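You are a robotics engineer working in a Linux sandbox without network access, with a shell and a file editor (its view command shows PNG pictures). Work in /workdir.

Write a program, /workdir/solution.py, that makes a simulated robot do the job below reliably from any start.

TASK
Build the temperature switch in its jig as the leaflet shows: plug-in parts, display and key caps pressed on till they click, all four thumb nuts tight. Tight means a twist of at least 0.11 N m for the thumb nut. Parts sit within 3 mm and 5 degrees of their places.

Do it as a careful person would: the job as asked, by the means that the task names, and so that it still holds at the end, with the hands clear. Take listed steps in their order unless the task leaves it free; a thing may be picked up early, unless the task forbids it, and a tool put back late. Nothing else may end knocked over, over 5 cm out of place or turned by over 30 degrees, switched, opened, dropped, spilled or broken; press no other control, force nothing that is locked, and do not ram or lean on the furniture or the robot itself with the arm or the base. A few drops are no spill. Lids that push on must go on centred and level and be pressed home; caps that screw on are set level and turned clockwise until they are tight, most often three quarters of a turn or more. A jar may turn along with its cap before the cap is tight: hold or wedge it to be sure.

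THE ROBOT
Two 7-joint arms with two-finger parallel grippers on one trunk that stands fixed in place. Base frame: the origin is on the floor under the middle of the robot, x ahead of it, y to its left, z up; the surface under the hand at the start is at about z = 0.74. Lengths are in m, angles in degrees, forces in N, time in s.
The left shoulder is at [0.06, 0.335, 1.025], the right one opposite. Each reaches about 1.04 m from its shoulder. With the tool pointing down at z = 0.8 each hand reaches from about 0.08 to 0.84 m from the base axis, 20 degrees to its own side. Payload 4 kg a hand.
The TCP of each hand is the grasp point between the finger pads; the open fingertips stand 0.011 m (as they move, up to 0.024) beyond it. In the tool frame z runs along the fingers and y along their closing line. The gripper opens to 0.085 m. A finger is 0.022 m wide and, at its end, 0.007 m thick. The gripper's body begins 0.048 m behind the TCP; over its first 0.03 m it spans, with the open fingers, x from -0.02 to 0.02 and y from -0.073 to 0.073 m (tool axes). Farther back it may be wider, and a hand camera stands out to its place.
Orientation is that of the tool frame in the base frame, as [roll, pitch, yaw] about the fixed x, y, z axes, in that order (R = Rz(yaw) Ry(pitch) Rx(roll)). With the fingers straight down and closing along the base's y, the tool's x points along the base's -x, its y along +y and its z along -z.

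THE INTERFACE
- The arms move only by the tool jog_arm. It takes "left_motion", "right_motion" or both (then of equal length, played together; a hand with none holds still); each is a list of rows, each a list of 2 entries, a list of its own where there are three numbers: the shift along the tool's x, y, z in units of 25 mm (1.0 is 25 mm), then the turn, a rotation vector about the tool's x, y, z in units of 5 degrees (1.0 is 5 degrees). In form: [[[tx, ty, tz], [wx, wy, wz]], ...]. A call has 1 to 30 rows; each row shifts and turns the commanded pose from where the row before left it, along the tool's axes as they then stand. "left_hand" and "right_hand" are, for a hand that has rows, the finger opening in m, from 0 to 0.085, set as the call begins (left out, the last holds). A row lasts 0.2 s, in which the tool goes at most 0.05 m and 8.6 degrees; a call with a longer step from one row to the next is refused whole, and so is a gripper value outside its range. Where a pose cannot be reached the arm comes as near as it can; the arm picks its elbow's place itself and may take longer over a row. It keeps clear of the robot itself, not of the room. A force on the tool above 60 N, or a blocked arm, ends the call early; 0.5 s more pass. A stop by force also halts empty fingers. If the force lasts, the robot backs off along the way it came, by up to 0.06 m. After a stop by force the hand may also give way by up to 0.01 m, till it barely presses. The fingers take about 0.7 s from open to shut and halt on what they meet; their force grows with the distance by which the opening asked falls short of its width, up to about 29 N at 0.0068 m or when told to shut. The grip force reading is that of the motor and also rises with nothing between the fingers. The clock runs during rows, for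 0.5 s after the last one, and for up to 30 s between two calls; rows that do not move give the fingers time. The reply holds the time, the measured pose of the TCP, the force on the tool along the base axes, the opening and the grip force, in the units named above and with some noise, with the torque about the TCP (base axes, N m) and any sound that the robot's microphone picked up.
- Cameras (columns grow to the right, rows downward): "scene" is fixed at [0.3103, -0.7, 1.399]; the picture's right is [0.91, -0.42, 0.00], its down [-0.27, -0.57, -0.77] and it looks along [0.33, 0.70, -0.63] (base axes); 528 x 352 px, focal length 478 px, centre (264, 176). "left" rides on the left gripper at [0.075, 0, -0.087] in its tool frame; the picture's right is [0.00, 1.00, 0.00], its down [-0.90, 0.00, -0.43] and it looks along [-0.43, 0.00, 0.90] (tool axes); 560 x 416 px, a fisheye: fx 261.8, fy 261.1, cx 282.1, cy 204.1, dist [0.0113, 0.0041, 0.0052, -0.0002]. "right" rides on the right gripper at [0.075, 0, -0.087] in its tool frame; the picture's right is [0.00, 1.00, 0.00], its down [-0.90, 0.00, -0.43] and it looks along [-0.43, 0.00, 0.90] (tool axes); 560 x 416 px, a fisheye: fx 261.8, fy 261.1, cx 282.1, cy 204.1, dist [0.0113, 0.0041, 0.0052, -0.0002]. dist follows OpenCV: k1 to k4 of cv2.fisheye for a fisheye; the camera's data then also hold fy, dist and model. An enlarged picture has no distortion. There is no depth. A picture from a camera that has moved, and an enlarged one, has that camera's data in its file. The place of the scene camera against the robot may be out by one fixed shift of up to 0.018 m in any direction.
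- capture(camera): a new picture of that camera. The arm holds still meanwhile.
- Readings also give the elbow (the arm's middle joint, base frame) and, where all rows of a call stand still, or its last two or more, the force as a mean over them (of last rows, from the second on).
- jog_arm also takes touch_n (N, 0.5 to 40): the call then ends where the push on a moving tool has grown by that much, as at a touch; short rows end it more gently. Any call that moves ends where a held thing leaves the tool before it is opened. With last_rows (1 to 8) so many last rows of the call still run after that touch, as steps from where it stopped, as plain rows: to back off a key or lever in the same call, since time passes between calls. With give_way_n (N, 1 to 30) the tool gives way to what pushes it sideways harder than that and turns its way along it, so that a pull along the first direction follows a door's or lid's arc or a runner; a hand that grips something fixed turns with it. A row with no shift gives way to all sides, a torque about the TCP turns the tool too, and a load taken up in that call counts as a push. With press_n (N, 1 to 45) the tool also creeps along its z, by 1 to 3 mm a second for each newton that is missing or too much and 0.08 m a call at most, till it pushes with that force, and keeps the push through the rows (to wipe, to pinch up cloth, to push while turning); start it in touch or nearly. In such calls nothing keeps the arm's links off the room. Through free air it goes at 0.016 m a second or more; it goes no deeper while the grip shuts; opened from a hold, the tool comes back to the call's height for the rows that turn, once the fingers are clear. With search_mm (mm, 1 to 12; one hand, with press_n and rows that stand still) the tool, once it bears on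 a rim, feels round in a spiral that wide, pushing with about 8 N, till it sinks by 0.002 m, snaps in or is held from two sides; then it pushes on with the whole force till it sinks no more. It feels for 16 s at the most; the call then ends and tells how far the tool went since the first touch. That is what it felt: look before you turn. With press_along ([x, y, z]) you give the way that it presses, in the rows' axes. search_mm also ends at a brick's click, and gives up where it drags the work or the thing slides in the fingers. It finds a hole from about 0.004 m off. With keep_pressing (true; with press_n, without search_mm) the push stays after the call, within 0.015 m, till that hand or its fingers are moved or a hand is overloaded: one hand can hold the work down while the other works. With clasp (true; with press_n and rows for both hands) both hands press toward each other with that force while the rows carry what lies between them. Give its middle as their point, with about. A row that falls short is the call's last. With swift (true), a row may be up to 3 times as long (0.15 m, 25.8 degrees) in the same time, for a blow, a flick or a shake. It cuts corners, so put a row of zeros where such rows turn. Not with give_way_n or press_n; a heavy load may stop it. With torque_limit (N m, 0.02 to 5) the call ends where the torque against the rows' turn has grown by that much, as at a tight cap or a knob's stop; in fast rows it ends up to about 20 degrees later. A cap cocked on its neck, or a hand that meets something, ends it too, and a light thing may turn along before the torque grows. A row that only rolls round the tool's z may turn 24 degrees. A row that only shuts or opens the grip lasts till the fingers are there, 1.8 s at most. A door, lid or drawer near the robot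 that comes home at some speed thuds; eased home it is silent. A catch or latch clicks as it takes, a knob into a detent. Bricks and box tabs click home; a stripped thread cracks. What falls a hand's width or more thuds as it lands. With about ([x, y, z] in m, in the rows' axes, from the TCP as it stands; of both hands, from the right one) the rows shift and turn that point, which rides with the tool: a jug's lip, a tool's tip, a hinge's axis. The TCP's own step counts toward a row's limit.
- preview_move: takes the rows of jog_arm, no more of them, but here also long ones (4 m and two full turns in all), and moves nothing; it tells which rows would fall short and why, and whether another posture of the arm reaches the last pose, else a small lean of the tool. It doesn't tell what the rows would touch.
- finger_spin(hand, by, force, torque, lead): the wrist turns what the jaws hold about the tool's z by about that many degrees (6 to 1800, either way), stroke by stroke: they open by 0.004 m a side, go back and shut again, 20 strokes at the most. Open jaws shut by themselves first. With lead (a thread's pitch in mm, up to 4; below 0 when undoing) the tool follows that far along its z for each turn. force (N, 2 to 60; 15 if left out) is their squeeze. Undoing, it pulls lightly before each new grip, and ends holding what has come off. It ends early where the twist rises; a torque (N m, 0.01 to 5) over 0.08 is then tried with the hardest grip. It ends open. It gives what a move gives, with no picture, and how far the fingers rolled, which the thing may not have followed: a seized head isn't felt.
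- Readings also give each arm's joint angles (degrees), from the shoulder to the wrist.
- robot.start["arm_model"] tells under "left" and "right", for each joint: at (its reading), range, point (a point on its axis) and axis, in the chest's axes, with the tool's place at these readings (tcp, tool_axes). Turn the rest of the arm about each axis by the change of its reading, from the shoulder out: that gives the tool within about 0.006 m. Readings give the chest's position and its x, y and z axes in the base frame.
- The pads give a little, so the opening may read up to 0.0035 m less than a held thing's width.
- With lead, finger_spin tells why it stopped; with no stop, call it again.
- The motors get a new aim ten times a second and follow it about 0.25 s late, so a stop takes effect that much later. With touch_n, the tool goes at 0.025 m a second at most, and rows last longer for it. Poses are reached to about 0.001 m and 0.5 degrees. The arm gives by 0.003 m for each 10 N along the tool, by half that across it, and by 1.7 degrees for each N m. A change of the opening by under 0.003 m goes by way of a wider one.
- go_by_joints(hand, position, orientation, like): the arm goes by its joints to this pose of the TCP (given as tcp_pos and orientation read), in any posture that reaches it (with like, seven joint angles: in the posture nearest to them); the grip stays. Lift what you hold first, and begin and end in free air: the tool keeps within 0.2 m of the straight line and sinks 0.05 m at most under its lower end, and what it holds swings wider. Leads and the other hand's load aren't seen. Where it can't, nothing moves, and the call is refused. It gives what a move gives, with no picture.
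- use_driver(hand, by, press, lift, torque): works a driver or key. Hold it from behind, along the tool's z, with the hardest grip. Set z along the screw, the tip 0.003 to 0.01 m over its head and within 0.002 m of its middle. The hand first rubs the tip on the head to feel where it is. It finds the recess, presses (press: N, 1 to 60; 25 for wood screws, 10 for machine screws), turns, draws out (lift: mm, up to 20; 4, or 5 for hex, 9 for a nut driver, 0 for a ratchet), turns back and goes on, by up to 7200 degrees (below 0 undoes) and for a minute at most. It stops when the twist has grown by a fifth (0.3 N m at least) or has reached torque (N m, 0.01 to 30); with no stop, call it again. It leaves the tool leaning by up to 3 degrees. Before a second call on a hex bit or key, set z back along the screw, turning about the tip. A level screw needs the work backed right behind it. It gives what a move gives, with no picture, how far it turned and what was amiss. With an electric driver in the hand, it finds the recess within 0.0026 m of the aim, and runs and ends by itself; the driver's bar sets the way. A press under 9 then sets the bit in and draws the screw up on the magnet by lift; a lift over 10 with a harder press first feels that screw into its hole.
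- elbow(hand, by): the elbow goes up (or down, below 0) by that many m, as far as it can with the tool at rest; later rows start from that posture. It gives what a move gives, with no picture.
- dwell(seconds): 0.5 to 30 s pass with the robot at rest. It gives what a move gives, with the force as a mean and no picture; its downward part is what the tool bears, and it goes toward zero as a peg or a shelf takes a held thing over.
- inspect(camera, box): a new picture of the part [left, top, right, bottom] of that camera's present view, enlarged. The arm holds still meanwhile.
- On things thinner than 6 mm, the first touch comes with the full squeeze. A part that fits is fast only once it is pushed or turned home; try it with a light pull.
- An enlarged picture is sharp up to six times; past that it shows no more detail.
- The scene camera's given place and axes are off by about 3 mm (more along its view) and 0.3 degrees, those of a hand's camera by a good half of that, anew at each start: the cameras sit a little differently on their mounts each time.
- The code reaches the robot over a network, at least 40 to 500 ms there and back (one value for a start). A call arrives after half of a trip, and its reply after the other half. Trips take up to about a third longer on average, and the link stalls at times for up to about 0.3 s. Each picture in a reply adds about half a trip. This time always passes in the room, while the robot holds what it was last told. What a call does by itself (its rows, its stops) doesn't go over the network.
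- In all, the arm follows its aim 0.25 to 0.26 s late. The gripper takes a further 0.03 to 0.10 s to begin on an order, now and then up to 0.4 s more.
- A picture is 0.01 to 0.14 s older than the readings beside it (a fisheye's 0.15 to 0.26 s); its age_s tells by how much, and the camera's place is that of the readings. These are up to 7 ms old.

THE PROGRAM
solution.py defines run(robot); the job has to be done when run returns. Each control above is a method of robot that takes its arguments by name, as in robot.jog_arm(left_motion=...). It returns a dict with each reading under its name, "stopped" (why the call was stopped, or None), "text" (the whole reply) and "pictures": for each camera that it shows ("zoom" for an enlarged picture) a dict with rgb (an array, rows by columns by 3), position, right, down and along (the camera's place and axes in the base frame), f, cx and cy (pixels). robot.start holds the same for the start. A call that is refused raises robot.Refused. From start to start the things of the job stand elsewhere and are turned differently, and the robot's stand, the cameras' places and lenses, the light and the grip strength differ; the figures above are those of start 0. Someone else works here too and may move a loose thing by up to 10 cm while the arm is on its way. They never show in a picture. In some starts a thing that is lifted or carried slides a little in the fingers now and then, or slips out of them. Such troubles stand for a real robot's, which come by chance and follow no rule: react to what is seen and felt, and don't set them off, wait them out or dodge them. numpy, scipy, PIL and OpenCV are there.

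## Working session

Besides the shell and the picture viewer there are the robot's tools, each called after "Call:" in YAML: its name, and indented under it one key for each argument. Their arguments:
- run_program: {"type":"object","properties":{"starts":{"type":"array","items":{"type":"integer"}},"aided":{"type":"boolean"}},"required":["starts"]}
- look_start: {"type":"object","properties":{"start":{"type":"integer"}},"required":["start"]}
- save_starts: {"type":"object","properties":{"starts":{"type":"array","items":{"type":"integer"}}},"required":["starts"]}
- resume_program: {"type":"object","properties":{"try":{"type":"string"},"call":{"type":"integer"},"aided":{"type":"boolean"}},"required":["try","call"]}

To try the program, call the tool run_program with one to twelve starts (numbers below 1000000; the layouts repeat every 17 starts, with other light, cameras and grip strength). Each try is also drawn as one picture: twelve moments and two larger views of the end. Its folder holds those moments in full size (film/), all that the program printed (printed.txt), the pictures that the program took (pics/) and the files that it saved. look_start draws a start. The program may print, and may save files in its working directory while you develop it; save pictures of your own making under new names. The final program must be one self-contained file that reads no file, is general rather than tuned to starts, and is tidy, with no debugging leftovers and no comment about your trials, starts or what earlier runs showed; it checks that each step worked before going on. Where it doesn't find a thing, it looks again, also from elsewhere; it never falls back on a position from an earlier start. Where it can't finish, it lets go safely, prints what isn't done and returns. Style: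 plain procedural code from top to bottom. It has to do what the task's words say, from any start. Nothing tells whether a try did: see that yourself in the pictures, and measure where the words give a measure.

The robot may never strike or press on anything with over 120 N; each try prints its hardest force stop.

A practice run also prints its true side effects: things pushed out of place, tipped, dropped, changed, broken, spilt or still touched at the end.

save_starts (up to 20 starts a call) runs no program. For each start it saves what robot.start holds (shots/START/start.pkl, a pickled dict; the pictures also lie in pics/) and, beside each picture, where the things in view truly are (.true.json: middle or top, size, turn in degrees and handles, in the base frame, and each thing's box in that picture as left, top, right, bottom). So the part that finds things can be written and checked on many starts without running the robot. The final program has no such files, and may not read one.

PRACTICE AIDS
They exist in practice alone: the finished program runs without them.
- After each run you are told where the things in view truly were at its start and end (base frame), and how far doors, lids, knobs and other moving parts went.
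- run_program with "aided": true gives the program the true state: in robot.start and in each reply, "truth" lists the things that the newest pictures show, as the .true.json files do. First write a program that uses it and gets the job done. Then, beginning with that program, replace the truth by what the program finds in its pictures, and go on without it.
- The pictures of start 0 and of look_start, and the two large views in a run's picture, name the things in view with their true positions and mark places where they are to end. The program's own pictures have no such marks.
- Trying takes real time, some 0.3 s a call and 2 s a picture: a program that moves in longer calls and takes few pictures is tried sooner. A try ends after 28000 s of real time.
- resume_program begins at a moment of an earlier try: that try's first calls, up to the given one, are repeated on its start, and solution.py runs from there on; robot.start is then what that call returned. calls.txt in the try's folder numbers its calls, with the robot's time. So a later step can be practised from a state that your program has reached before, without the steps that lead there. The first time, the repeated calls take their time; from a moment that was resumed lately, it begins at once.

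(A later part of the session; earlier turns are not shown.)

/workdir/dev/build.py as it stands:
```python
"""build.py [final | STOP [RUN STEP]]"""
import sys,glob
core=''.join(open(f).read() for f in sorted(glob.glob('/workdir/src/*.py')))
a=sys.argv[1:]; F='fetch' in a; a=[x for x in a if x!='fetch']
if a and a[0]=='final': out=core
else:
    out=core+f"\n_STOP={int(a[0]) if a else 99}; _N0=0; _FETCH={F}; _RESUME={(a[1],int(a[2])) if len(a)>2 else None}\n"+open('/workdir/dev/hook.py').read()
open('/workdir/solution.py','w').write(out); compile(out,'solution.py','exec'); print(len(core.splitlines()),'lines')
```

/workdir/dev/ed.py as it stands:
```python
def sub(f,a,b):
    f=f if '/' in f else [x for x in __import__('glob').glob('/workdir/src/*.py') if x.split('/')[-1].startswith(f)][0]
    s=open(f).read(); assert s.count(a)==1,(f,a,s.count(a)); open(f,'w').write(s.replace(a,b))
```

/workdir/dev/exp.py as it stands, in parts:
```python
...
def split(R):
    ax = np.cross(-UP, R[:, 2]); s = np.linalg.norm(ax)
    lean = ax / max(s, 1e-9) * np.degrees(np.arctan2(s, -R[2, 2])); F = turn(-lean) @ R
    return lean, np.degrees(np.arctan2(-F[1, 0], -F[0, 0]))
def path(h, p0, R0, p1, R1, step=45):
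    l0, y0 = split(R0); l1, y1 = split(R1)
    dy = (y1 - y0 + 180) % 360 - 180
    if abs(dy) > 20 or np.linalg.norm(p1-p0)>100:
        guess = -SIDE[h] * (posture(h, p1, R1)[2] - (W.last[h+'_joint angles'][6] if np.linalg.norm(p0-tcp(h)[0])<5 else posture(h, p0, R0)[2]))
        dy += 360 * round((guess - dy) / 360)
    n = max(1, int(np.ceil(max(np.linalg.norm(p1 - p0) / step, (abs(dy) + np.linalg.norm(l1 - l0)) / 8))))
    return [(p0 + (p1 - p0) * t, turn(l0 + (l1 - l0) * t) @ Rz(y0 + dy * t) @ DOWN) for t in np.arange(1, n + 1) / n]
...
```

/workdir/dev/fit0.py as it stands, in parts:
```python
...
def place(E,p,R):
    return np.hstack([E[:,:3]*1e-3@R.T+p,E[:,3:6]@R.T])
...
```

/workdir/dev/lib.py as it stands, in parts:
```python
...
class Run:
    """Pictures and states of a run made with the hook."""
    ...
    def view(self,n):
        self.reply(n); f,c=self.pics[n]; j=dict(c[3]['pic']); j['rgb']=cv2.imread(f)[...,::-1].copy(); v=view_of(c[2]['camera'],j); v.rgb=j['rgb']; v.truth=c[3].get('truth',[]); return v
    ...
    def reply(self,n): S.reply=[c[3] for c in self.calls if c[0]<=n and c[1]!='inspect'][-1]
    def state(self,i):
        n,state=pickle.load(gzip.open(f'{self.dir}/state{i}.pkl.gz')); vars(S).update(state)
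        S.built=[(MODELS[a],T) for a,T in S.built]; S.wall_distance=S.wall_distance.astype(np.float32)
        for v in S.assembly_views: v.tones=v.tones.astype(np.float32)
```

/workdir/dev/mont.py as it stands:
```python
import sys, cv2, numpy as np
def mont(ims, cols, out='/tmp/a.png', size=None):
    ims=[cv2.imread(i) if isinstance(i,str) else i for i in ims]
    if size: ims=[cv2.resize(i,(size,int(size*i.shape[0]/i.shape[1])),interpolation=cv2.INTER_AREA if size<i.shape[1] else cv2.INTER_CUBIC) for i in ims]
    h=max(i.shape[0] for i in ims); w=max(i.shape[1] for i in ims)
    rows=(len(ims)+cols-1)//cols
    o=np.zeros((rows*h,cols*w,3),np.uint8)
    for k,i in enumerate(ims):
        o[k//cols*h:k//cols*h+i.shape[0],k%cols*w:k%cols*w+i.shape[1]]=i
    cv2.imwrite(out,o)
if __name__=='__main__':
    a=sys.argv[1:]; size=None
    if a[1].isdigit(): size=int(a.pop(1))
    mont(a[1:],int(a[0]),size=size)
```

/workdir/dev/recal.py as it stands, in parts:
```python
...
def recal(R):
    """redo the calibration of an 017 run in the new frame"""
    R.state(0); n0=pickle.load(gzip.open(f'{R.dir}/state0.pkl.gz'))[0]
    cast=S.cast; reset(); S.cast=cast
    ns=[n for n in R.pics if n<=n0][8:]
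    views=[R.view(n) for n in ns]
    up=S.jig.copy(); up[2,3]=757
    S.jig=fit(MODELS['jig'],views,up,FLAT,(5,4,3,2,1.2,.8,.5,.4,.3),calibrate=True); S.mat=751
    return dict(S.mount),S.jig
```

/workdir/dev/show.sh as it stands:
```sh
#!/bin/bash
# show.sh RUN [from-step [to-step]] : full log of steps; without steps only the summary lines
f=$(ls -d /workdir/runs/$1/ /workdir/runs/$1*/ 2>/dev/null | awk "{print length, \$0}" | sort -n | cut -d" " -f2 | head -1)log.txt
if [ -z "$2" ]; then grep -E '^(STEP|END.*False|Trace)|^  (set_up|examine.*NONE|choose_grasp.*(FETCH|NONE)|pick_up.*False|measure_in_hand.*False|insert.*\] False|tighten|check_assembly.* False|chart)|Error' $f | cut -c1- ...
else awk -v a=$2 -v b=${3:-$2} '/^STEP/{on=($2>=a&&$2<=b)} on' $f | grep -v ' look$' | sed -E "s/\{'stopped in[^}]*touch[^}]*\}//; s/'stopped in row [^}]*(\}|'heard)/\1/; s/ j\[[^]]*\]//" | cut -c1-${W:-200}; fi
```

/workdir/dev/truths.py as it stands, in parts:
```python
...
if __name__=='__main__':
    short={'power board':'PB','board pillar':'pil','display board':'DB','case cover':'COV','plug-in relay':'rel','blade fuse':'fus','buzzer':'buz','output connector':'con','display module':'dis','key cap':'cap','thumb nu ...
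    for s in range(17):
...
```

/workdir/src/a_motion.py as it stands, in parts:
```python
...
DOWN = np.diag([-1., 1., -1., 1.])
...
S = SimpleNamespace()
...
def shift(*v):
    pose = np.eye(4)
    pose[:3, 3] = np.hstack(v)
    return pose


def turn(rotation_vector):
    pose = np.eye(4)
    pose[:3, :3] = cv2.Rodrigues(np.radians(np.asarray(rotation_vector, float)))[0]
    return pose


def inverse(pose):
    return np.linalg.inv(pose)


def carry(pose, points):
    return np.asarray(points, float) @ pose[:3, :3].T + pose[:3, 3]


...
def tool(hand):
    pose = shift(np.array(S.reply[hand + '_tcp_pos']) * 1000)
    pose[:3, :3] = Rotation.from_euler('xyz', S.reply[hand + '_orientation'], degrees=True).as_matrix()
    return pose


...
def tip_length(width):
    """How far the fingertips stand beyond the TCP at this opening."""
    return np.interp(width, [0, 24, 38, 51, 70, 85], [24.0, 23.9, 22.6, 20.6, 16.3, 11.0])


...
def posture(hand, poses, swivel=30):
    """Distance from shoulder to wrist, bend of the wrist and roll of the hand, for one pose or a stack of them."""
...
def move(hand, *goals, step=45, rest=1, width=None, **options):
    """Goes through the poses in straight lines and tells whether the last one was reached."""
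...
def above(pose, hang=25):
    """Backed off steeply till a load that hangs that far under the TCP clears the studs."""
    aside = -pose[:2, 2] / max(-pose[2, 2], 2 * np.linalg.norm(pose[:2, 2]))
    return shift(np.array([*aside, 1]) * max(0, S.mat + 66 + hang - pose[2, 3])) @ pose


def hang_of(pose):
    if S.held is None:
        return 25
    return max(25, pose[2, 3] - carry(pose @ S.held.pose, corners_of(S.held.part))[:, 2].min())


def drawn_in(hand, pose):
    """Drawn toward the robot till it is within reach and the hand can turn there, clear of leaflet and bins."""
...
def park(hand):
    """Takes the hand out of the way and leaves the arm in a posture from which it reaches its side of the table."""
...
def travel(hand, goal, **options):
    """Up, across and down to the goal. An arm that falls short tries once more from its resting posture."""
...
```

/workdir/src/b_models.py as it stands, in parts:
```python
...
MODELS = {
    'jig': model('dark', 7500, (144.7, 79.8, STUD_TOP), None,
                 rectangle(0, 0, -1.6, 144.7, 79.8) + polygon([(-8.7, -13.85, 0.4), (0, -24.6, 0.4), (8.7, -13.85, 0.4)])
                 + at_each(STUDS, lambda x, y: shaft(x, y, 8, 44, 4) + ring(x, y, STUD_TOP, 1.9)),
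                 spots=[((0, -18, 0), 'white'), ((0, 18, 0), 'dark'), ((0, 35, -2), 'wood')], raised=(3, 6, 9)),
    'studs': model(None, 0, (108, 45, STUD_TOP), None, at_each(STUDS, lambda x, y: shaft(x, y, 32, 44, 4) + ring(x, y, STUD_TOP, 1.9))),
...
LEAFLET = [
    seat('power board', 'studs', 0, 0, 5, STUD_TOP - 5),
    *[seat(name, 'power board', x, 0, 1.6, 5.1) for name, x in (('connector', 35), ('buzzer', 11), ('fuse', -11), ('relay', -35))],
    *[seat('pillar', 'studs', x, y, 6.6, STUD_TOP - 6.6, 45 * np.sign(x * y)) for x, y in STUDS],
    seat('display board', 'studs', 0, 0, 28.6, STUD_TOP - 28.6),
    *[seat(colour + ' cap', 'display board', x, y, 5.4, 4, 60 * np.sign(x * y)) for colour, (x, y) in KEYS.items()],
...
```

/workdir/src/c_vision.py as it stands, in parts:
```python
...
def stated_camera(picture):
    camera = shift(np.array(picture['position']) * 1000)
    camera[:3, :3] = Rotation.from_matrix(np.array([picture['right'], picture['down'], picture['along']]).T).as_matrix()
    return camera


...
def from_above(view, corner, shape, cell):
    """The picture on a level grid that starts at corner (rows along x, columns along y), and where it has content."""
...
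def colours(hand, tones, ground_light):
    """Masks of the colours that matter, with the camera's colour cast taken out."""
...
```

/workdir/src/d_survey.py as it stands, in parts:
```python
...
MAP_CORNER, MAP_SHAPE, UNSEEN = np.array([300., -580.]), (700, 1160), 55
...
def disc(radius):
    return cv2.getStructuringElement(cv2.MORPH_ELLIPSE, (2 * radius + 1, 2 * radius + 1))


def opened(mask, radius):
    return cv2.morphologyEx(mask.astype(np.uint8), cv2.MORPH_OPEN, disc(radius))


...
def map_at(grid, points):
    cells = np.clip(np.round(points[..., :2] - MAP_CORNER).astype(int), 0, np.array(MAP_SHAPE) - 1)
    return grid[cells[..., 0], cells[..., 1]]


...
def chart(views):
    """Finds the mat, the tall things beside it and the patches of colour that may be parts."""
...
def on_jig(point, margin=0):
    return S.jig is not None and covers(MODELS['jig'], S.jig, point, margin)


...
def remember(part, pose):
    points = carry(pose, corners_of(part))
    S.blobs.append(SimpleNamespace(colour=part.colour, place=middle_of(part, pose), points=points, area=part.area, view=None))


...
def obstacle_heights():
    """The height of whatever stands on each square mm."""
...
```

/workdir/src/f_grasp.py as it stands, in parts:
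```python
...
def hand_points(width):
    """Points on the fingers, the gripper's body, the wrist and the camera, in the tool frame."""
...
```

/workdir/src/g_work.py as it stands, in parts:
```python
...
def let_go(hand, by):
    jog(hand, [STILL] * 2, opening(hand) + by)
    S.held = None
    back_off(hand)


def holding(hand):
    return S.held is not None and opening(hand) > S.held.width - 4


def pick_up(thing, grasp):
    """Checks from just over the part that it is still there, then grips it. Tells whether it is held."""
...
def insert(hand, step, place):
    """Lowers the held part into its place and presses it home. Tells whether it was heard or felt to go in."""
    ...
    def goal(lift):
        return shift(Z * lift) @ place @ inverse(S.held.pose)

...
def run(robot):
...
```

View /workdir/runs/021_start11/film.png

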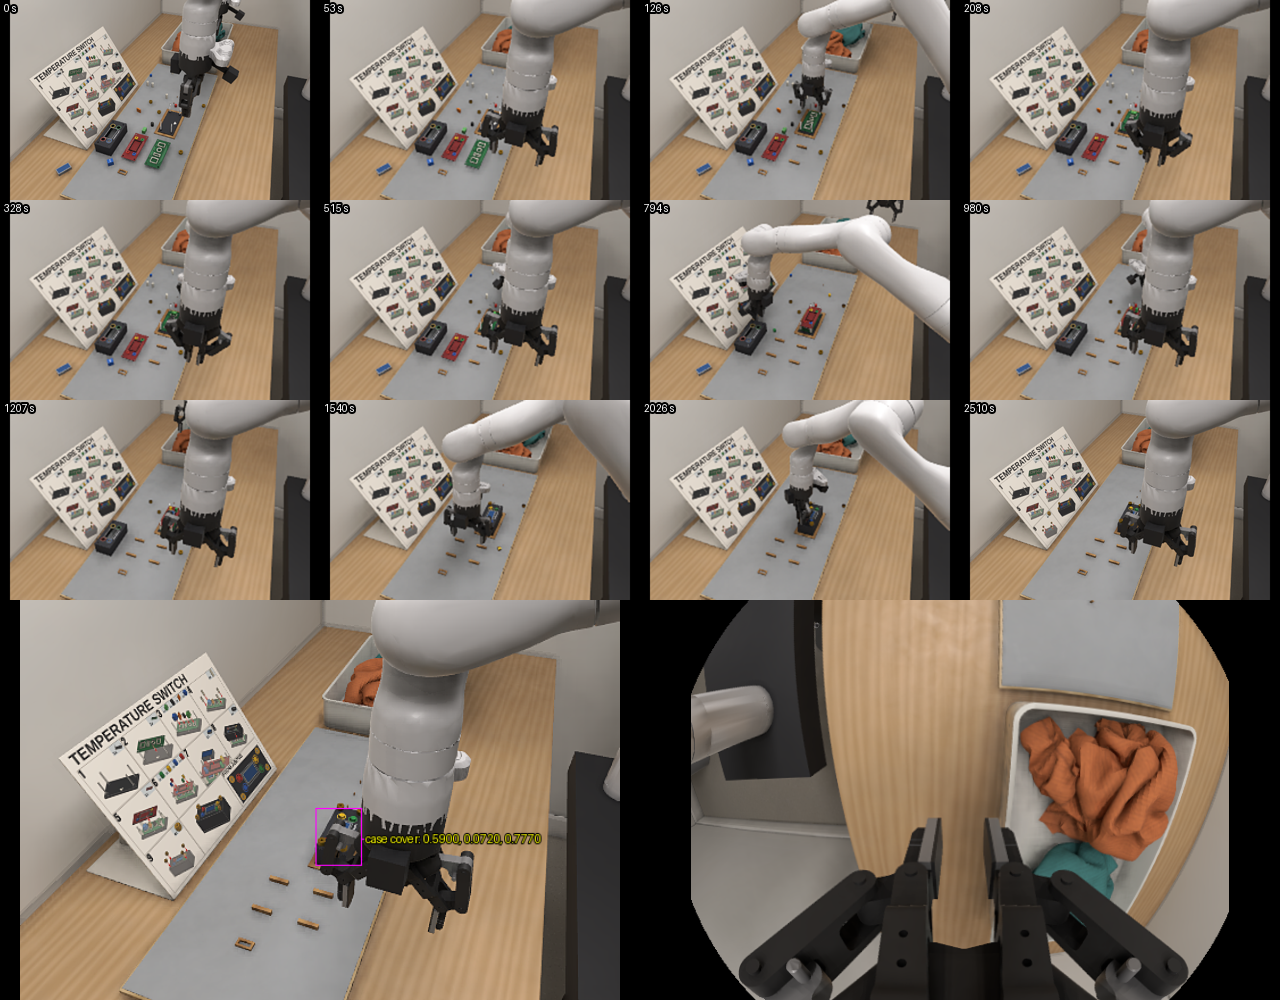

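```bash
cd /workdir && cat > /tmp/t.py <<'E'
exec(open('/workdir/dev/lib.py').read())
R=Run('021_start11'); R.state(10)
vs=[R.view(n) for n in (403,405,411,413)]
for v in vs:
    print([(t['name'],(np.array(t['centre'])*1000).round(0).tolist(),t['yaw']) for t in v.truth if t['name'] in('case cover',)])
print([(b.colour,round(b.area),b.place.round(0).tolist()) for b in S.blobs if b.area>1500])
H=obstacle_heights()
im=cv2.applyColorMap(np.clip((H-735)*3,0,255).astype(np.uint8),cv2.COLORMAP_JET)
T=shift(768.2,147,810.1)@turn([-2.4,-8.2,0])@turn(Z*160.3)@DOWN
P=carry(T,hand_points(19.6))
for p in P:
    if p[2]<830: cv2.circle(im,(int(p[1]+580),int(p[0]-300)),1,(255,255,255),-1)
cv2.imwrite('/tmp/b.png',cv2.resize(im[250:650,550:950][::-1,::-1],None,fx=1.3,fy=1.3))
fs=[]
for i,v in enumerate(vs):
    cv2.imwrite(f'/tmp/v{i}.png',v.rgb[...,::-1]); fs.append(f'/tmp/v{i}.png')
import subprocess; subprocess.run(['python3','dev/mont.py','3','420']+fs+['/tmp/b.png']+sorted(glob.glob(R.dir+'/film/*'))[6:7])
E
python3 /tmp/t.py; ls runs/021_start11/film
```

```text
[('case cover', [755.0, 230.0, 771.0], -90.0)]
[('case cover', [755.0, 230.0, 771.0], -90.0)]
[('case cover', [754.0, 230.0, 771.0], -90.0)]
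[('case cover', [754.0, 230.0, 771.0], -90.0)]
[('wood', 12126, [590.0, 70.0, 754.0]), ('green', 6412, [590.0, 68.0, 760.0]), ('dark', 2270, [605.0, 27.0, 760.0])]
00_0s.png
01_53s.png
02_126s.png
03_208s.png
04_328s.png
05_515s.png
06_794s.png
07_980s.png
08_1207s.png
09_1540s.png
10_2026s.png
11_2510s.png
```

View /tmp/a.png

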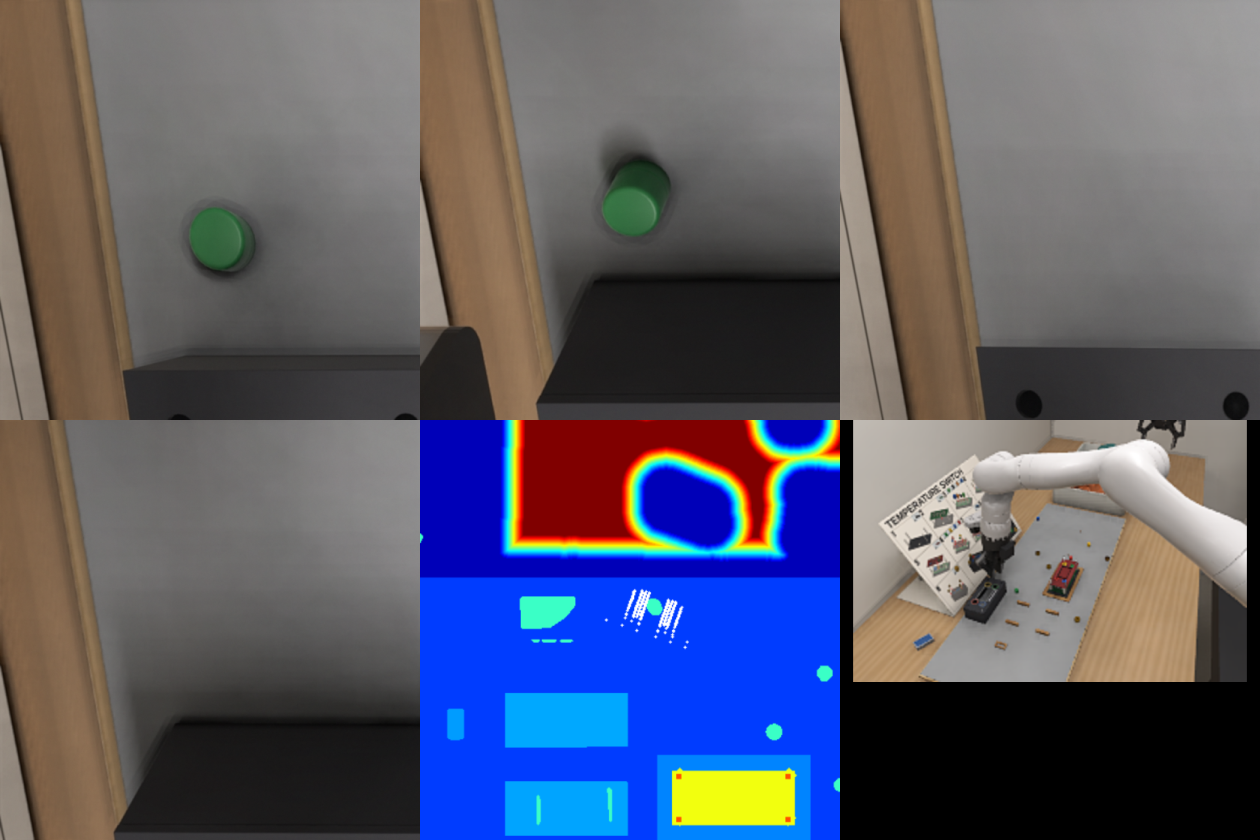

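```bash
cd /workdir && cat > /tmp/t.py <<'E'
exec(open('/workdir/dev/lib.py').read())
R=Run('021_start11'); R.state(0)
ns=sorted(R.pics)[:8]; views=[R.view(n) for n in ns]; print(ns)
chart(views)
print([(b.colour,round(b.area),b.place.round(0).tolist()) for b in S.blobs if b.area>500])
fs=[]
for i,v in enumerate(views):
    flat,inside=from_above(v,np.array([*MAP_CORNER,S.mat]),MAP_SHAPE,1)
    if not inside[755-300,230+580]: continue
    im=np.clip(np.exp(flat)-12,0,255).astype(np.uint8)[...,::-1]*inside[...,None]
    m=colours(v.hand,flat,np.percentile(flat.mean(2)[inside],60))
    im2=im.copy(); im2[m['dark']&inside]=(255,0,255); im2[m['wood']&inside]=(0,255,255)
    for k,x in enumerate((im,im2)):
        cv2.imwrite(f'/tmp/v{i}{k}.png',x[300:700,550:1050][::-1,::-1]); fs.append(f'/tmp/v{i}{k}.png')
import subprocess; subprocess.run(['python3','dev/mont.py','2','560']+fs)
E
python3 /tmp/t.py
```

```text
[4, 5, 7, 8, 11, 12, 14, 15]
[('dark', 7529, [591.0, 71.0, 760.0]), ('wood', 12129, [590.0, 70.0, 754.0]), ('red', 6226, [664.0, 230.0, 760.0]), ('green', 6502, [580.0, 230.0, 760.0]), ('blue', 763, [840.0, 387.0, 760.0]), ('dark', 10611, [761.0, 227.0, 760.0]), ('dark', 593, [434.0, 498.0, 760.0])]
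```

View /tmp/a.png

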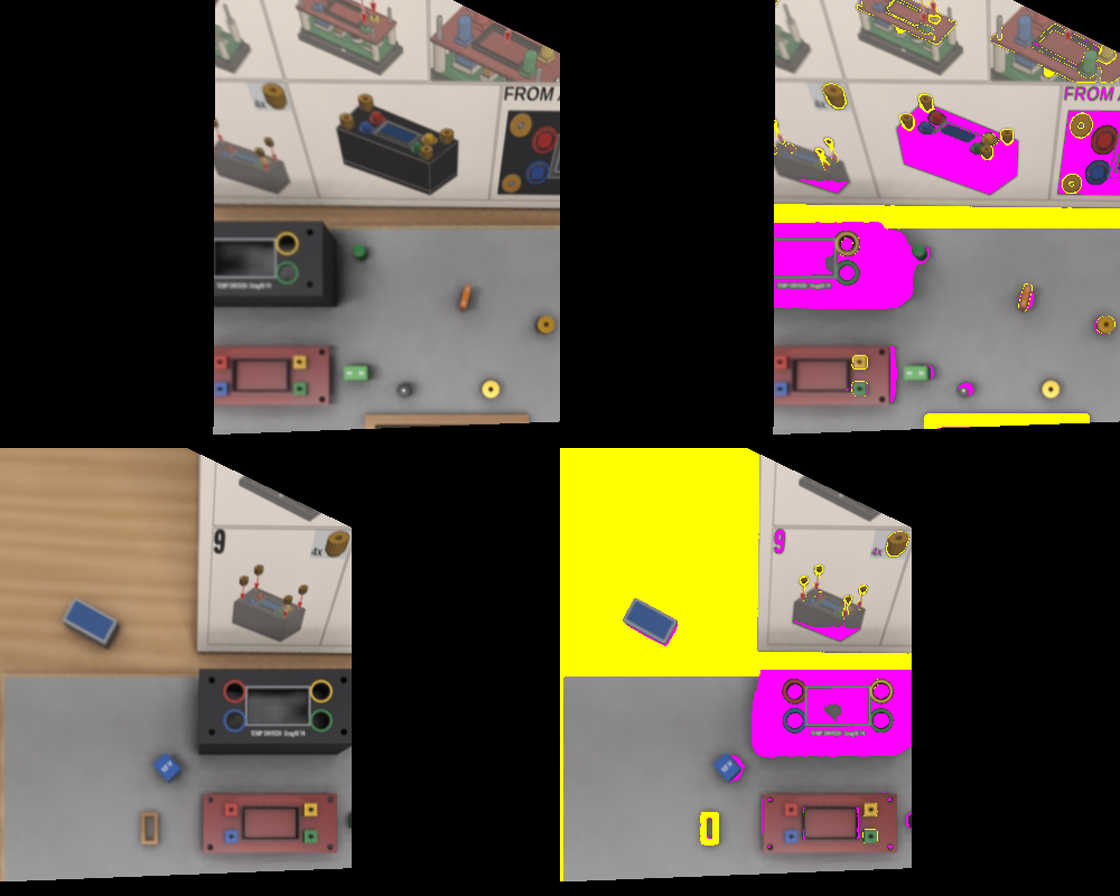

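```bash
cd /workdir && grep -nE '^STEP|^  chart' runs/021_start11/log.txt | sed -E 's/ (whi|yel|ora|red|gre|blu)[0-9]+\([^)]*\)//g' | cut -c1-220; cat > /tmp/t.py <<'E'
exec(open('/workdir/dev/lib.py').read())
R=Run('021_start11')
for i in range(0,11):
    R.state(i); print(i,[(b.colour,round(b.area),b.place.round(0).tolist()) for b in S.blobs if b.area>700 and b.colour=='dark'])
E
python3 /tmp/t.py
```

```text
16:  chart [2.8s] dar1406(770,250) dar190(582,170) dar204(664,169) dar316(654,105) dar696(429,496) dar7547(593,70)
43:  chart [2.3s] dar10611(761,227) dar118(653,106) dar195(662,170) dar198(580,171) dar330(652,105) dar593(434,498) dar7529(591,71)
49:STEP 0 power board call 43 t 89.5
81:STEP 1 connector call 66 t 131.2
134:STEP 2 buzzer call 105 t 203.1
168:STEP 3 fuse call 130 t 247.1
242:STEP 4 relay call 183 t 348.1
278:STEP 5 pillar call 210 t 400.4
326:STEP 6 pillar call 244 t 474.1
374:STEP 7 pillar call 278 t 542.0
425:STEP 8 pillar call 315 t 617.9
461:  chart [3.0s] dar104(578,256) dar118(583,11) dar128(584,188) dar1284(618,70) dar1406(768,251) dar195(592,59) dar207(663,170) dar2270(605,27) dar651(427,497) dar994(564,74)
513:STEP 9 display board call 381 t 740.7
542:STEP 10 green cap call 401 t 778.8
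574:  chart [2.4s] dar111(582,188) dar140(663,257) dar1424(767,251) dar157(664,188) dar2303(602,26) dar598(430,497) dar938(617,70)
610:STEP 11 yellow cap call 453 t 881.7
646:STEP 12 blue cap call 480 t 932.7
694:STEP 13 red cap call 514 t 1009.5
730:STEP 14 display call 541 t 1053.5
803:STEP 15 cover call 593 t 1170.2
817:  chart [2.1s] dar138(778,185) dar1418(767,251) dar152(664,256) dar164(664,188) dar2439(603,27) dar707(426,497)
842:  chart [2.4s] dar121(662,189) dar12258(763,236) dar154(662,258) dar214(590,131) dar220(446,499) dar453(764,550)
876:STEP 16 nut call 653 t 1265.7
926:STEP 17 nut call 693 t 1516.1
1040:STEP 18 nut call 781 t 1885.4
1117:STEP 19 nut call 841 t 2177.4
0 [('dark', 7529, [591.0, 71.0, 760.0]), ('dark', 10611, [761.0, 227.0, 760.0])]
1 [('dark', 7529, [591.0, 71.0, 760.0]), ('dark', 10611, [761.0, 227.0, 760.0])]
2 [('dark', 7529, [591.0, 71.0, 760.0]), ('dark', 10611, [761.0, 227.0, 760.0])]
3 [('dark', 7529, [591.0, 71.0, 760.0]), ('dark', 10611, [761.0, 227.0, 760.0])]
4 [('dark', 7529, [591.0, 71.0, 760.0]), ('dark', 10611, [761.0, 227.0, 760.0])]
5 [('dark', 7529, [591.0, 71.0, 760.0]), ('dark', 10611, [761.0, 227.0, 760.0])]
6 [('dark', 7529, [591.0, 71.0, 760.0]), ('dark', 10611, [761.0, 227.0, 760.0])]
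7 [('dark', 7529, [591.0, 71.0, 760.0]), ('dark', 10611, [761.0, 227.0, 760.0])]
8 [('dark', 7529, [591.0, 71.0, 760.0]), ('dark', 10611, [761.0, 227.0, 760.0])]
9 [('dark', 1284, [618.0, 70.0, 760.0]), ('dark', 994, [564.0, 74.0, 760.0]), ('dark', 2270, [605.0, 27.0, 760.0]), ('dark', 1406, [768.0, 251.0, 760.0])]
10 [('dark', 1284, [618.0, 70.0, 760.0]), ('dark', 994, [564.0, 74.0, 760.0]), ('dark', 2270, [605.0, 27.0, 760.0]), ('dark', 1406, [768.0, 251.0, 760.0])]
```

```bash
cd /workdir && ls dev; cat dev/ed.py; cat > dev/t11.py <<'E'
# charts of all runs: which loose true parts have no fitting patch
exec(open('/workdir/dev/lib.py').read())
import subprocess
NAME={'case cover':'cover','power board':'power board','display board':'display board','display':'display','thumb nut':'nut','fuse':'fuse','relay':'relay','buzzer':'buzzer','connector':'connector'}
fs=[]
for d in sys.argv[1:]:
    R=Run(d)
    if not R.calls or not os.path.exists(R.dir+'/state0.pkl.gz'): continue
    R.state(0)
    ov=[n for n in sorted(R.pics) if R.pics[n][1][3]['pic']['position'][2]>1.08]
    for g in range(0,len(ov)-7,8):
        views=[R.view(n) for n in ov[g:g+8]]; chart(views)
        T={}
        for v in views:
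            for t in v.truth: T[(t['name'],tuple(np.round(t['centre'],2)))]=t
        miss=[]
        for (nm,_),t in T.items():
            c=np.array(t['centre'])*1000
            if on_jig(c,3) or c[2]>800: continue
            if nm=='case cover': ok=[round(b.area) for b in S.blobs if b.colour=='dark' and b.area>5000 and np.linalg.norm(b.place[:2]-c[:2])<35]; miss.append(('cover',ok))
            elif not any(np.linalg.norm(b.place[:2]-c[:2])<(25 if 'board' in nm else 10) and b.colour!='wood' for b in S.blobs): miss.append((nm,c.round().tolist()))
        print(d,ov[g],miss,[(round(b.area),b.place[:2].round().tolist()) for b in S.blobs if b.area>2000 and b.colour=='dark' and not on_jig(b.place)],flush=True)
        if g==0:
            im=cv2.applyColorMap(np.clip((obstacle_heights()-735)*2,0,255).astype(np.uint8),cv2.COLORMAP_JET)[::-1,::-1].copy()
            cv2.putText(im,d,(20,60),0,2,(255,255,255),4); cv2.imwrite(f'/tmp/h{d}.png',im); fs.append(f'/tmp/h{d}.png')
subprocess.run(['python3','/workdir/dev/mont.py','4','380']+fs)
E
python3 - <<'E'
import sys; sys.path.insert(0,'/workdir/dev')
from ed import sub
sub('d_',"""        if not (100 if colour == 'dark' else 10) < area < 18000 or max(map_at(ground, ring_).mean() for ring_ in around) < 0.55:
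            continue
""","""        grounded = max(map_at(ground, band).sum() / max(map_at(inside, band).sum(), 0.5 * len(band)) for band in around)
        if not (100 if colour == 'dark' else 10) < area < 18000 or grounded < (0.55 if area < 2000 else 0.35):
            continue
""")
sub('d_',"cv2.MORPH_CLOSE, disc(20))","cv2.MORPH_CLOSE, disc(45))")
E
time python3 dev/t11.py $(ls runs | grep -E '^(017|018|019|021)')
```

```text
__pycache__
base.py
build.py
collect.py
dims.py
e1.py
ed.py
exp.py
fit0.py
hook.py
inst.py
lib.py
mont.py
recal.py
show.sh
stat0.py
t1.py
t10.py
t11.py
t12.py
t2.py
t3.py
t4.py
t5.py
t6.py
t7.py
t8.py
t9.py
truths.py
def sub(f,a,b):
    f=f if '/' in f else [x for x in __import__('glob').glob('/workdir/src/*.py') if x.split('/')[-1].startswith(f)][0]
    s=open(f).read(); assert s.count(a)==1,(f,a,s.count(a)); open(f,'w').write(s.replace(a,b))
019_start2 3 [('cover', [11221])] [(11221, [846.0, 383.0])]
019_start3 3 [('cover', [10744])] [(10744, [762.0, 226.0])]
019_start5 3 [('cover', [11518])] [(11518, [829.0, 259.0]), (16868, [611.0, 439.0]), (2066, [448.0, 417.0])]
019_start7 3 [('cover', [10658])] [(10658, [761.0, 135.0]), (3584, [772.0, 454.0]), (9183, [594.0, 465.0])]
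019_start7 428 [('cover', [10766])] [(10766, [762.0, 135.0]), (4018, [774.0, 454.0]), (9491, [598.0, 465.0])]
019_start7 450 [('cover', [11480])] [(11480, [764.0, 131.0]), (14975, [634.0, 493.0])]
019_start7 472 [('cover', [10719])] [(10719, [759.0, 137.0]), (2484, [820.0, 443.0]), (3206, [563.0, 444.0])]
021_start11 4 [('cover', [10611])] [(10611, [761.0, 227.0])]
021_start11 333 [('cover', [10931])] [(10931, [761.0, 230.0])]
021_start11 415 [('cover', [10826])] [(10826, [759.0, 225.0])]
021_start11 595 [('cover', [10361])] [(10361, [758.0, 233.0])]
021_start11 617 [('cover', [12258])] [(12258, [763.0, 236.0]), (2520, [572.0, 544.0])]
021_start2 5 [('cover', [11240])] [(11240, [847.0, 383.0])]
021_start4 4 [('cover', [10724])] [(10724, [761.0, 134.0]), (9298, [593.0, 465.0])]
021_start4 388 [('cover', [10818])] [(10818, [761.0, 134.0]), (9204, [597.0, 465.0])]
021_start7 4 [('cover', [10712])] [(10712, [762.0, 135.0]), (8843, [598.0, 464.0])]
real	0m46.804s
user	0m45.768s
sys	0m1.833s
```

View /tmp/a.png

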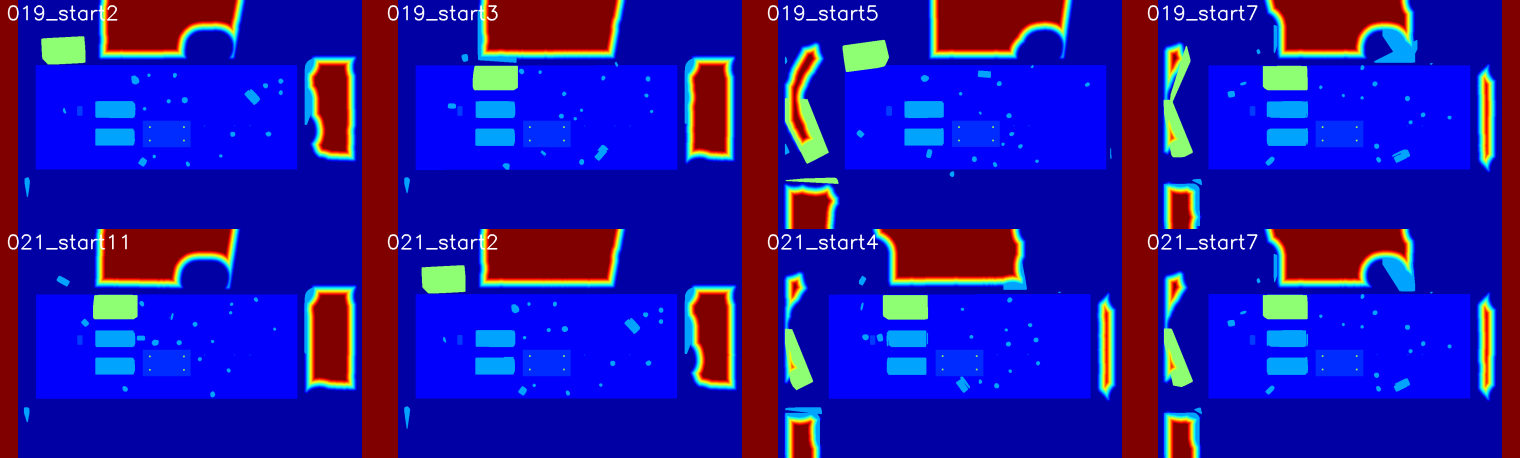

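```bash
cd /workdir && python3 - <<'E'
import sys; sys.path.insert(0,'/workdir/dev')
from ed import sub
sub('d_',"""    walls = opened(seen & ~wood & ~S.on_mat & pale, 6)
    _, labels, stats, _ = cv2.connectedComponentsWithStats(walls)
    walls = cv2.morphologyEx(walls & (stats[labels, cv2.CC_STAT_AREA] > 4000), cv2.MORPH_CLOSE, disc(45))
    S.wall_distance = cv2.distanceTransform(1 - walls, cv2.DIST_L2, 5) - cv2.distanceTransform(walls, cv2.DIST_L2, 5)
    S.chart_is_new = True
""","""    walls = tall_things(seen & ~wood & ~S.on_mat & pale)
    S.wall_distance = cv2.distanceTransform(1 - walls, cv2.DIST_L2, 5) - cv2.distanceTransform(walls, cv2.DIST_L2, 5)
    S.chart_is_new = True


def tall_things(mask):
    \"\"\"The large areas of the mask, with their holes and bays filled.\"\"\"
    walls = np.zeros(MAP_SHAPE, np.uint8)
    for contour in cv2.findContours(opened(mask, 6), cv2.RETR_EXTERNAL, cv2.CHAIN_APPROX_SIMPLE)[0]:
        area, hull = cv2.contourArea(contour), cv2.convexHull(contour)
        if area > 4000:
            cv2.fillPoly(walls, [hull if cv2.contourArea(hull) < 1.5 * area else contour], 1)
    return cv2.morphologyEx(walls, cv2.MORPH_CLOSE, disc(20))
""")
sub('e_',"""and not on_jig(blob.place, -4)]""","""and not on_jig(blob.place, -4)
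             and map_at(S.wall_distance, blob.place) > part.size[1] / 2 - 15]""")
E
time python3 dev/t11.py $(ls runs | grep -E '^(017|018|019|021)') | grep -v "cover', \[1....\])\] \[(1....., [^)]*)\]$"
```

```text
019_start2 3 [('cover', [11221])] [(11221, [846.0, 383.0])]
019_start3 3 [('cover', [10744])] [(10744, [762.0, 226.0])]
019_start5 3 [('cover', [11518])] [(11518, [829.0, 259.0]), (16868, [611.0, 439.0]), (2066, [448.0, 417.0])]
019_start7 3 [('cover', [10658])] [(10658, [761.0, 135.0]), (3584, [772.0, 454.0]), (9183, [594.0, 465.0])]
019_start7 428 [('cover', [10766])] [(10766, [762.0, 135.0]), (4018, [774.0, 454.0]), (9491, [598.0, 465.0])]
019_start7 450 [('cover', [11480])] [(11480, [764.0, 131.0]), (14975, [634.0, 493.0])]
019_start7 472 [('cover', [10719])] [(10719, [759.0, 137.0]), (2484, [820.0, 443.0]), (3206, [563.0, 444.0])]
021_start11 4 [('cover', [10611])] [(10611, [761.0, 227.0])]
021_start11 333 [('cover', [10931])] [(10931, [761.0, 230.0])]
021_start11 415 [('cover', [10826])] [(10826, [759.0, 225.0])]
021_start11 595 [('cover', [10361])] [(10361, [758.0, 233.0])]
021_start11 617 [('cover', [12258])] [(12258, [763.0, 236.0]), (2520, [572.0, 544.0])]
021_start2 5 [('cover', [11240])] [(11240, [847.0, 383.0])]
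021_start4 4 [('cover', [10724])] [(10724, [761.0, 134.0]), (9298, [593.0, 465.0])]
021_start4 388 [('cover', [10818])] [(10818, [761.0, 134.0]), (9204, [597.0, 465.0])]
021_start7 4 [('cover', [10712])] [(10712, [762.0, 135.0]), (8843, [598.0, 464.0])]
real	0m51.019s
user	0m48.895s
sys	0m2.488s
```

View /tmp/a.png

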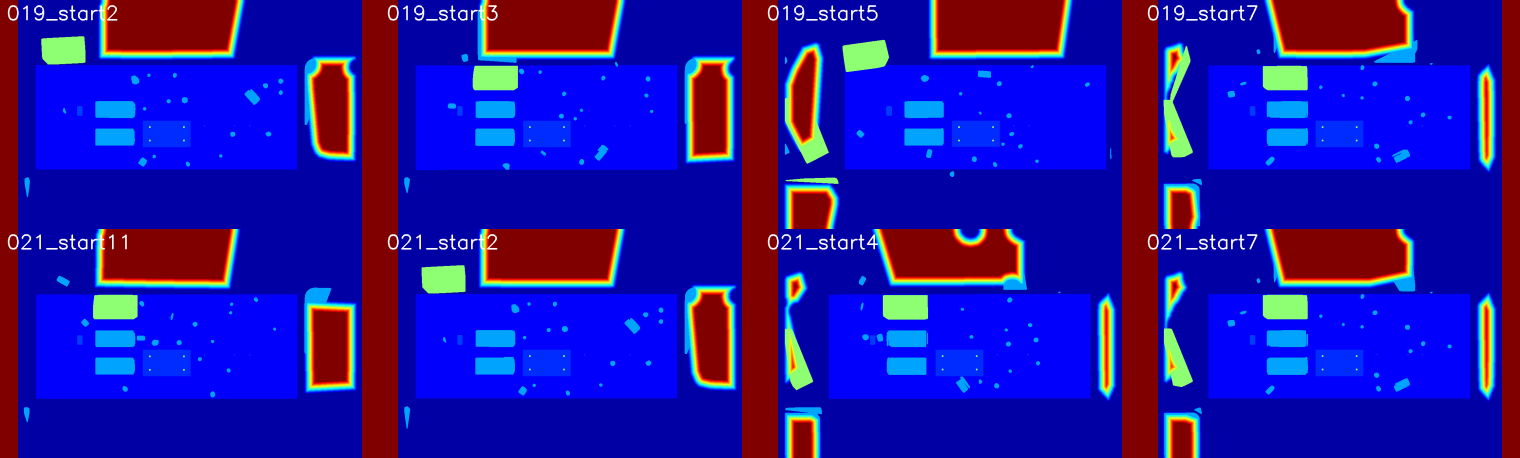

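```bash
cd /workdir && cat > /tmp/t.py <<'E'
exec(open('/workdir/dev/lib.py').read())
import re
for f in sorted(glob.glob('/workdir/runs/021*/log.txt')):
    out=[]
    for l in open(f):
        if l.startswith('STEP'): part=MODELS[LEAFLET[int(l.split()[1])].name]; nm=l.split()[2]
        if 'choose_grasp' in l: direct='direct' in l
        m=re.match(r'  pick_up.*True share \S+ \[(.*?)\]',l)
        if m and direct: z=float(m.group(1).split()[2]); out.append(f"{nm[:4]}{z-part.tips-tip_length(part.size[1]):+.1f}")
    print(' '.join(out))
E
python3 /tmp/t.py;  W=170 dev/show.sh 021_start11 14 | sed -n 1,22p
```

```text
powe-0.5 conn+0.2 buzz-0.4 fuse+0.4 fuse-0.6 rela-0.9 pill-0.4 pill-0.3 pill+0.1 pill-0.5 disp-1.1 gree+0.1 yell-0.5 blue+0.4 red-0.7 disp-1.2 disp-0.0 cove+0.1 nut-0.0 nut+0.4 nut+0.4 nut-0.3 nut+0.2
powe-0.6 conn-0.3 buzz-0.5 fuse+0.0 rela-0.4 pill+0.1 pill-0.3 pill-0.7 pill-0.1 disp-0.8 gree-1.5 gree-0.9 yell-0.1 blue-0.2 red-1.2 disp-0.1 cove+1.1 nut-0.3 nut+0.7 nut+0.0 nut+0.1
powe+0.2 conn-0.5 buzz-0.7 fuse+0.9 rela+0.3 pill+0.2 pill+1.6 pill+0.7 pill+0.8 disp-0.0 gree+0.3 yell-0.4 blue-0.5 red+0.0 disp+0.6 cove-0.9 nut-0.4 nut+0.4 nut-0.9 nut+0.3
powe-0.9 conn-0.0 buzz+0.4 fuse+0.2 rela-0.5 pill+0.2 pill-0.7 pill-0.0 pill+0.1 disp-0.4 gree-0.5 yell-0.2 blue-0.1 red+0.0 disp-0.5 cove+0.2 nut-0.5 nut-0.9 nut-0.4 nut-0.5
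STEP 14 display call 541 t 1053.5
    #542 t1058 r r19  [ 430.5 -399.7 1019.8] lean [-0.1 -0. ] yaw -89.9 F[0.1, -0.5, -0.4] w85.1  
    #543 t1062 l r15 {'left_hand': 85.0} [760.3 463.3 864.5] lean [ 0.1 -0.1] yaw 90.0 F[0.7, -0.1, -0.4] w85.2  
    #545 t1065 l r9 {'left_hand': 85.0} [770.  362.  862.1] lean [ 0.1 -0.1] yaw 90.0 F[-0.5, 1.0, 0.4] w85.2  
  identify [5.3s] ['relay', 'display', 'blue cap'] 2v at [840.36 387.15 759.8 ] -> display 0.78 [845.46 389.06 739.54] tilt 0.3 yaw 61.0
  examine [5.4s] display -> display [845.32 389.05 739.8 ] tilt 0.0 yaw 61.0 TRUE [('display module', [0.7, -0.0, 0.4], 61.0, 0)]
  choose_grasp [0.5s] left cost 49.0 FETCH up [0. 0. 1.] gap 53 [840.46 391.75 764.97] lean [ -7.8 -14. ] yaw 151.0
    #547 t1075 l r19 {'left_hand': 53.0} [834.3 395.5 789.3] lean [ -7.5 -13.8] yaw 151.1 F[-0.1, 0.5, 0.3] w53.3  
    #549 t1078 l r8 {'touch_n': 4} [839.8 393.2 764.7] lean [ -7.5 -13.8] yaw 151.1 F[-0.7, 0.1, -0.6] w53.3  
    #550 t1079 l r3  [840.5 392.5 765.5] lean [ -7.9 -14. ] yaw 151.2 F[0.5, -0.5, 0.5] w53.3  
    #551 t1080 l r3 {'left_hand': 0.0} [840.8 392.5 765.5] lean [ -8.1 -14. ] yaw 151.2 F[-0.2, 0.4, 1.9] w43.9  
    #552 t1082 l r4  [840.4 392.5 770.6] lean [ -8.  -14.1] yaw 151.2 F[0.2, 0.6, -0.7] w43.9  
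  pick_up [0.1s] True share 0.93 [-1.46 -0.02 26.5 ] tilt 164.0 yaw -90.0
  choose_spot [0.5s] [564.16 -55.81 776.68] lean [-11.3  11.3] yaw 45.0 rise 0.0
    #553 t1088 l r27  [563.7 -55.8 790. ] lean [-11.2  11.1] yaw 44.9 F[0.3, -0.1, 0.2] w43.9  
    #554 t1091 l r13 {'touch_n': 2} [563.7 -54.6 776.5] lean [-11.3  11.2] yaw 44.9 F[0.3, -0.1, 1.0] w43.9  stopped in row 9 (left hand): TOUCH
    #555 t1092 l r2 {'left_hand': 51.9} [563.7 -54.6 776.4] lean [-11.3  11.2] yaw 44.9 F[0.6, 0.5, 0.0] w52.0  
    #556 t1094 l r8  [576.5 -41.8 843.5] lean [-11.2  11.1] yaw 44.9 F[-0.3, 0.9, 0.5] w52.0  
    #557 t1098 l r18  [ 428.3  400.3 1020.2] lean [-0.2  0.2] yaw 90.0 F[-0.6, 0.1, -0.5] w52.0  
    #558 t1102 r r15 {'right_hand': 85.0} [ 629.1 -143.4  862.3] lean [-0.2 -0. ] yaw -89.9 F[-0.4, 0.1, -0.3] w85.1  
    #560 t1104 r r9 {'right_hand': 85.0} [528.5 -53.1 862.3] lean [-0.2 -0. ] yaw -89.9 F[-0.2, 0.0, 0.1] w85.1  
  identify [5.3s] ['relay', 'display', 'blue cap'] 2v at [559.58 -58.78 756.39] -> display 0.85 [558.87 -58.8  750.47] tilt 0.9 yaw 135.3
```

```bash
cd /workdir && python3 - <<'E'
import sys; sys.path.insert(0,'/workdir/dev')
from ed import sub
sub('a_','''    """Corrects the sideways error that the joints' friction leaves."""
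    for _ in range(6):
        error = (inverse(goal) @ tool(hand))[:2, 3]
        if np.linalg.norm(error) < within or not move(hand, goal @ shift(-0.3 * error, 0), rest=2):
            return
''','''    """Corrects what the joints' friction leaves: a sideways error, or too deep a reach."""
    for _ in range(6):
        error = (inverse(goal) @ tool(hand))[:3, 3]
        if np.linalg.norm(error[:2]) < within and error[2] < 0.9 or not move(hand, goal @ shift(-0.3 * error), rest=2, touch_n=4):
            return
''')
sub('a_','''def travel(hand, goal, **options):
    """Up, across and down to the goal. An arm that falls short tries once more from its resting posture."""
    for again in (False, True):
        if again:
            park(hand)
        start, end = (above(pose, hang_of(pose)) for pose in (S.aim[hand], goal))
        arrived = move(hand, start, drawn_in(hand, start), drawn_in(hand, end), end, goal, **options)
        if arrived or S.reply['stopped']:
            break
    return arrived
''','''def travel(hand, goal, rest=1, width=None):
    """Up, across and gently down to the goal. An arm that falls short tries once more from its resting posture."""
    for again in (False, True):
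        if again:
            park(hand)
        start, end = (above(pose, hang_of(pose)) for pose in (S.aim[hand], goal))
        low = end[2, 3] > goal[2, 3]
        arrived = move(hand, start, drawn_in(hand, start), drawn_in(hand, end), end, rest=1 if low else rest, width=width)
        arrived = arrived and (not low or move(hand, goal, step=10, rest=rest, touch_n=5))
        if arrived or S.reply['stopped']:
            break
    return arrived
''')
sub('e_',"travel(hand, shift(Z * 7) @ goal, width=0, step=25, rest=2)","travel(hand, shift(Z * 7) @ goal, width=0, rest=2)")
sub('g_',"part.tips - 1.2 or","part.tips - 1.4 or")
sub('g_',"""    remember(part, pose)
    let_go(hand, 8)""","""    if holding(hand):
        remember(part, pose)
    let_go(hand, 8)""")
E
python3 dev/build.py
```

```text
1380 lines
```

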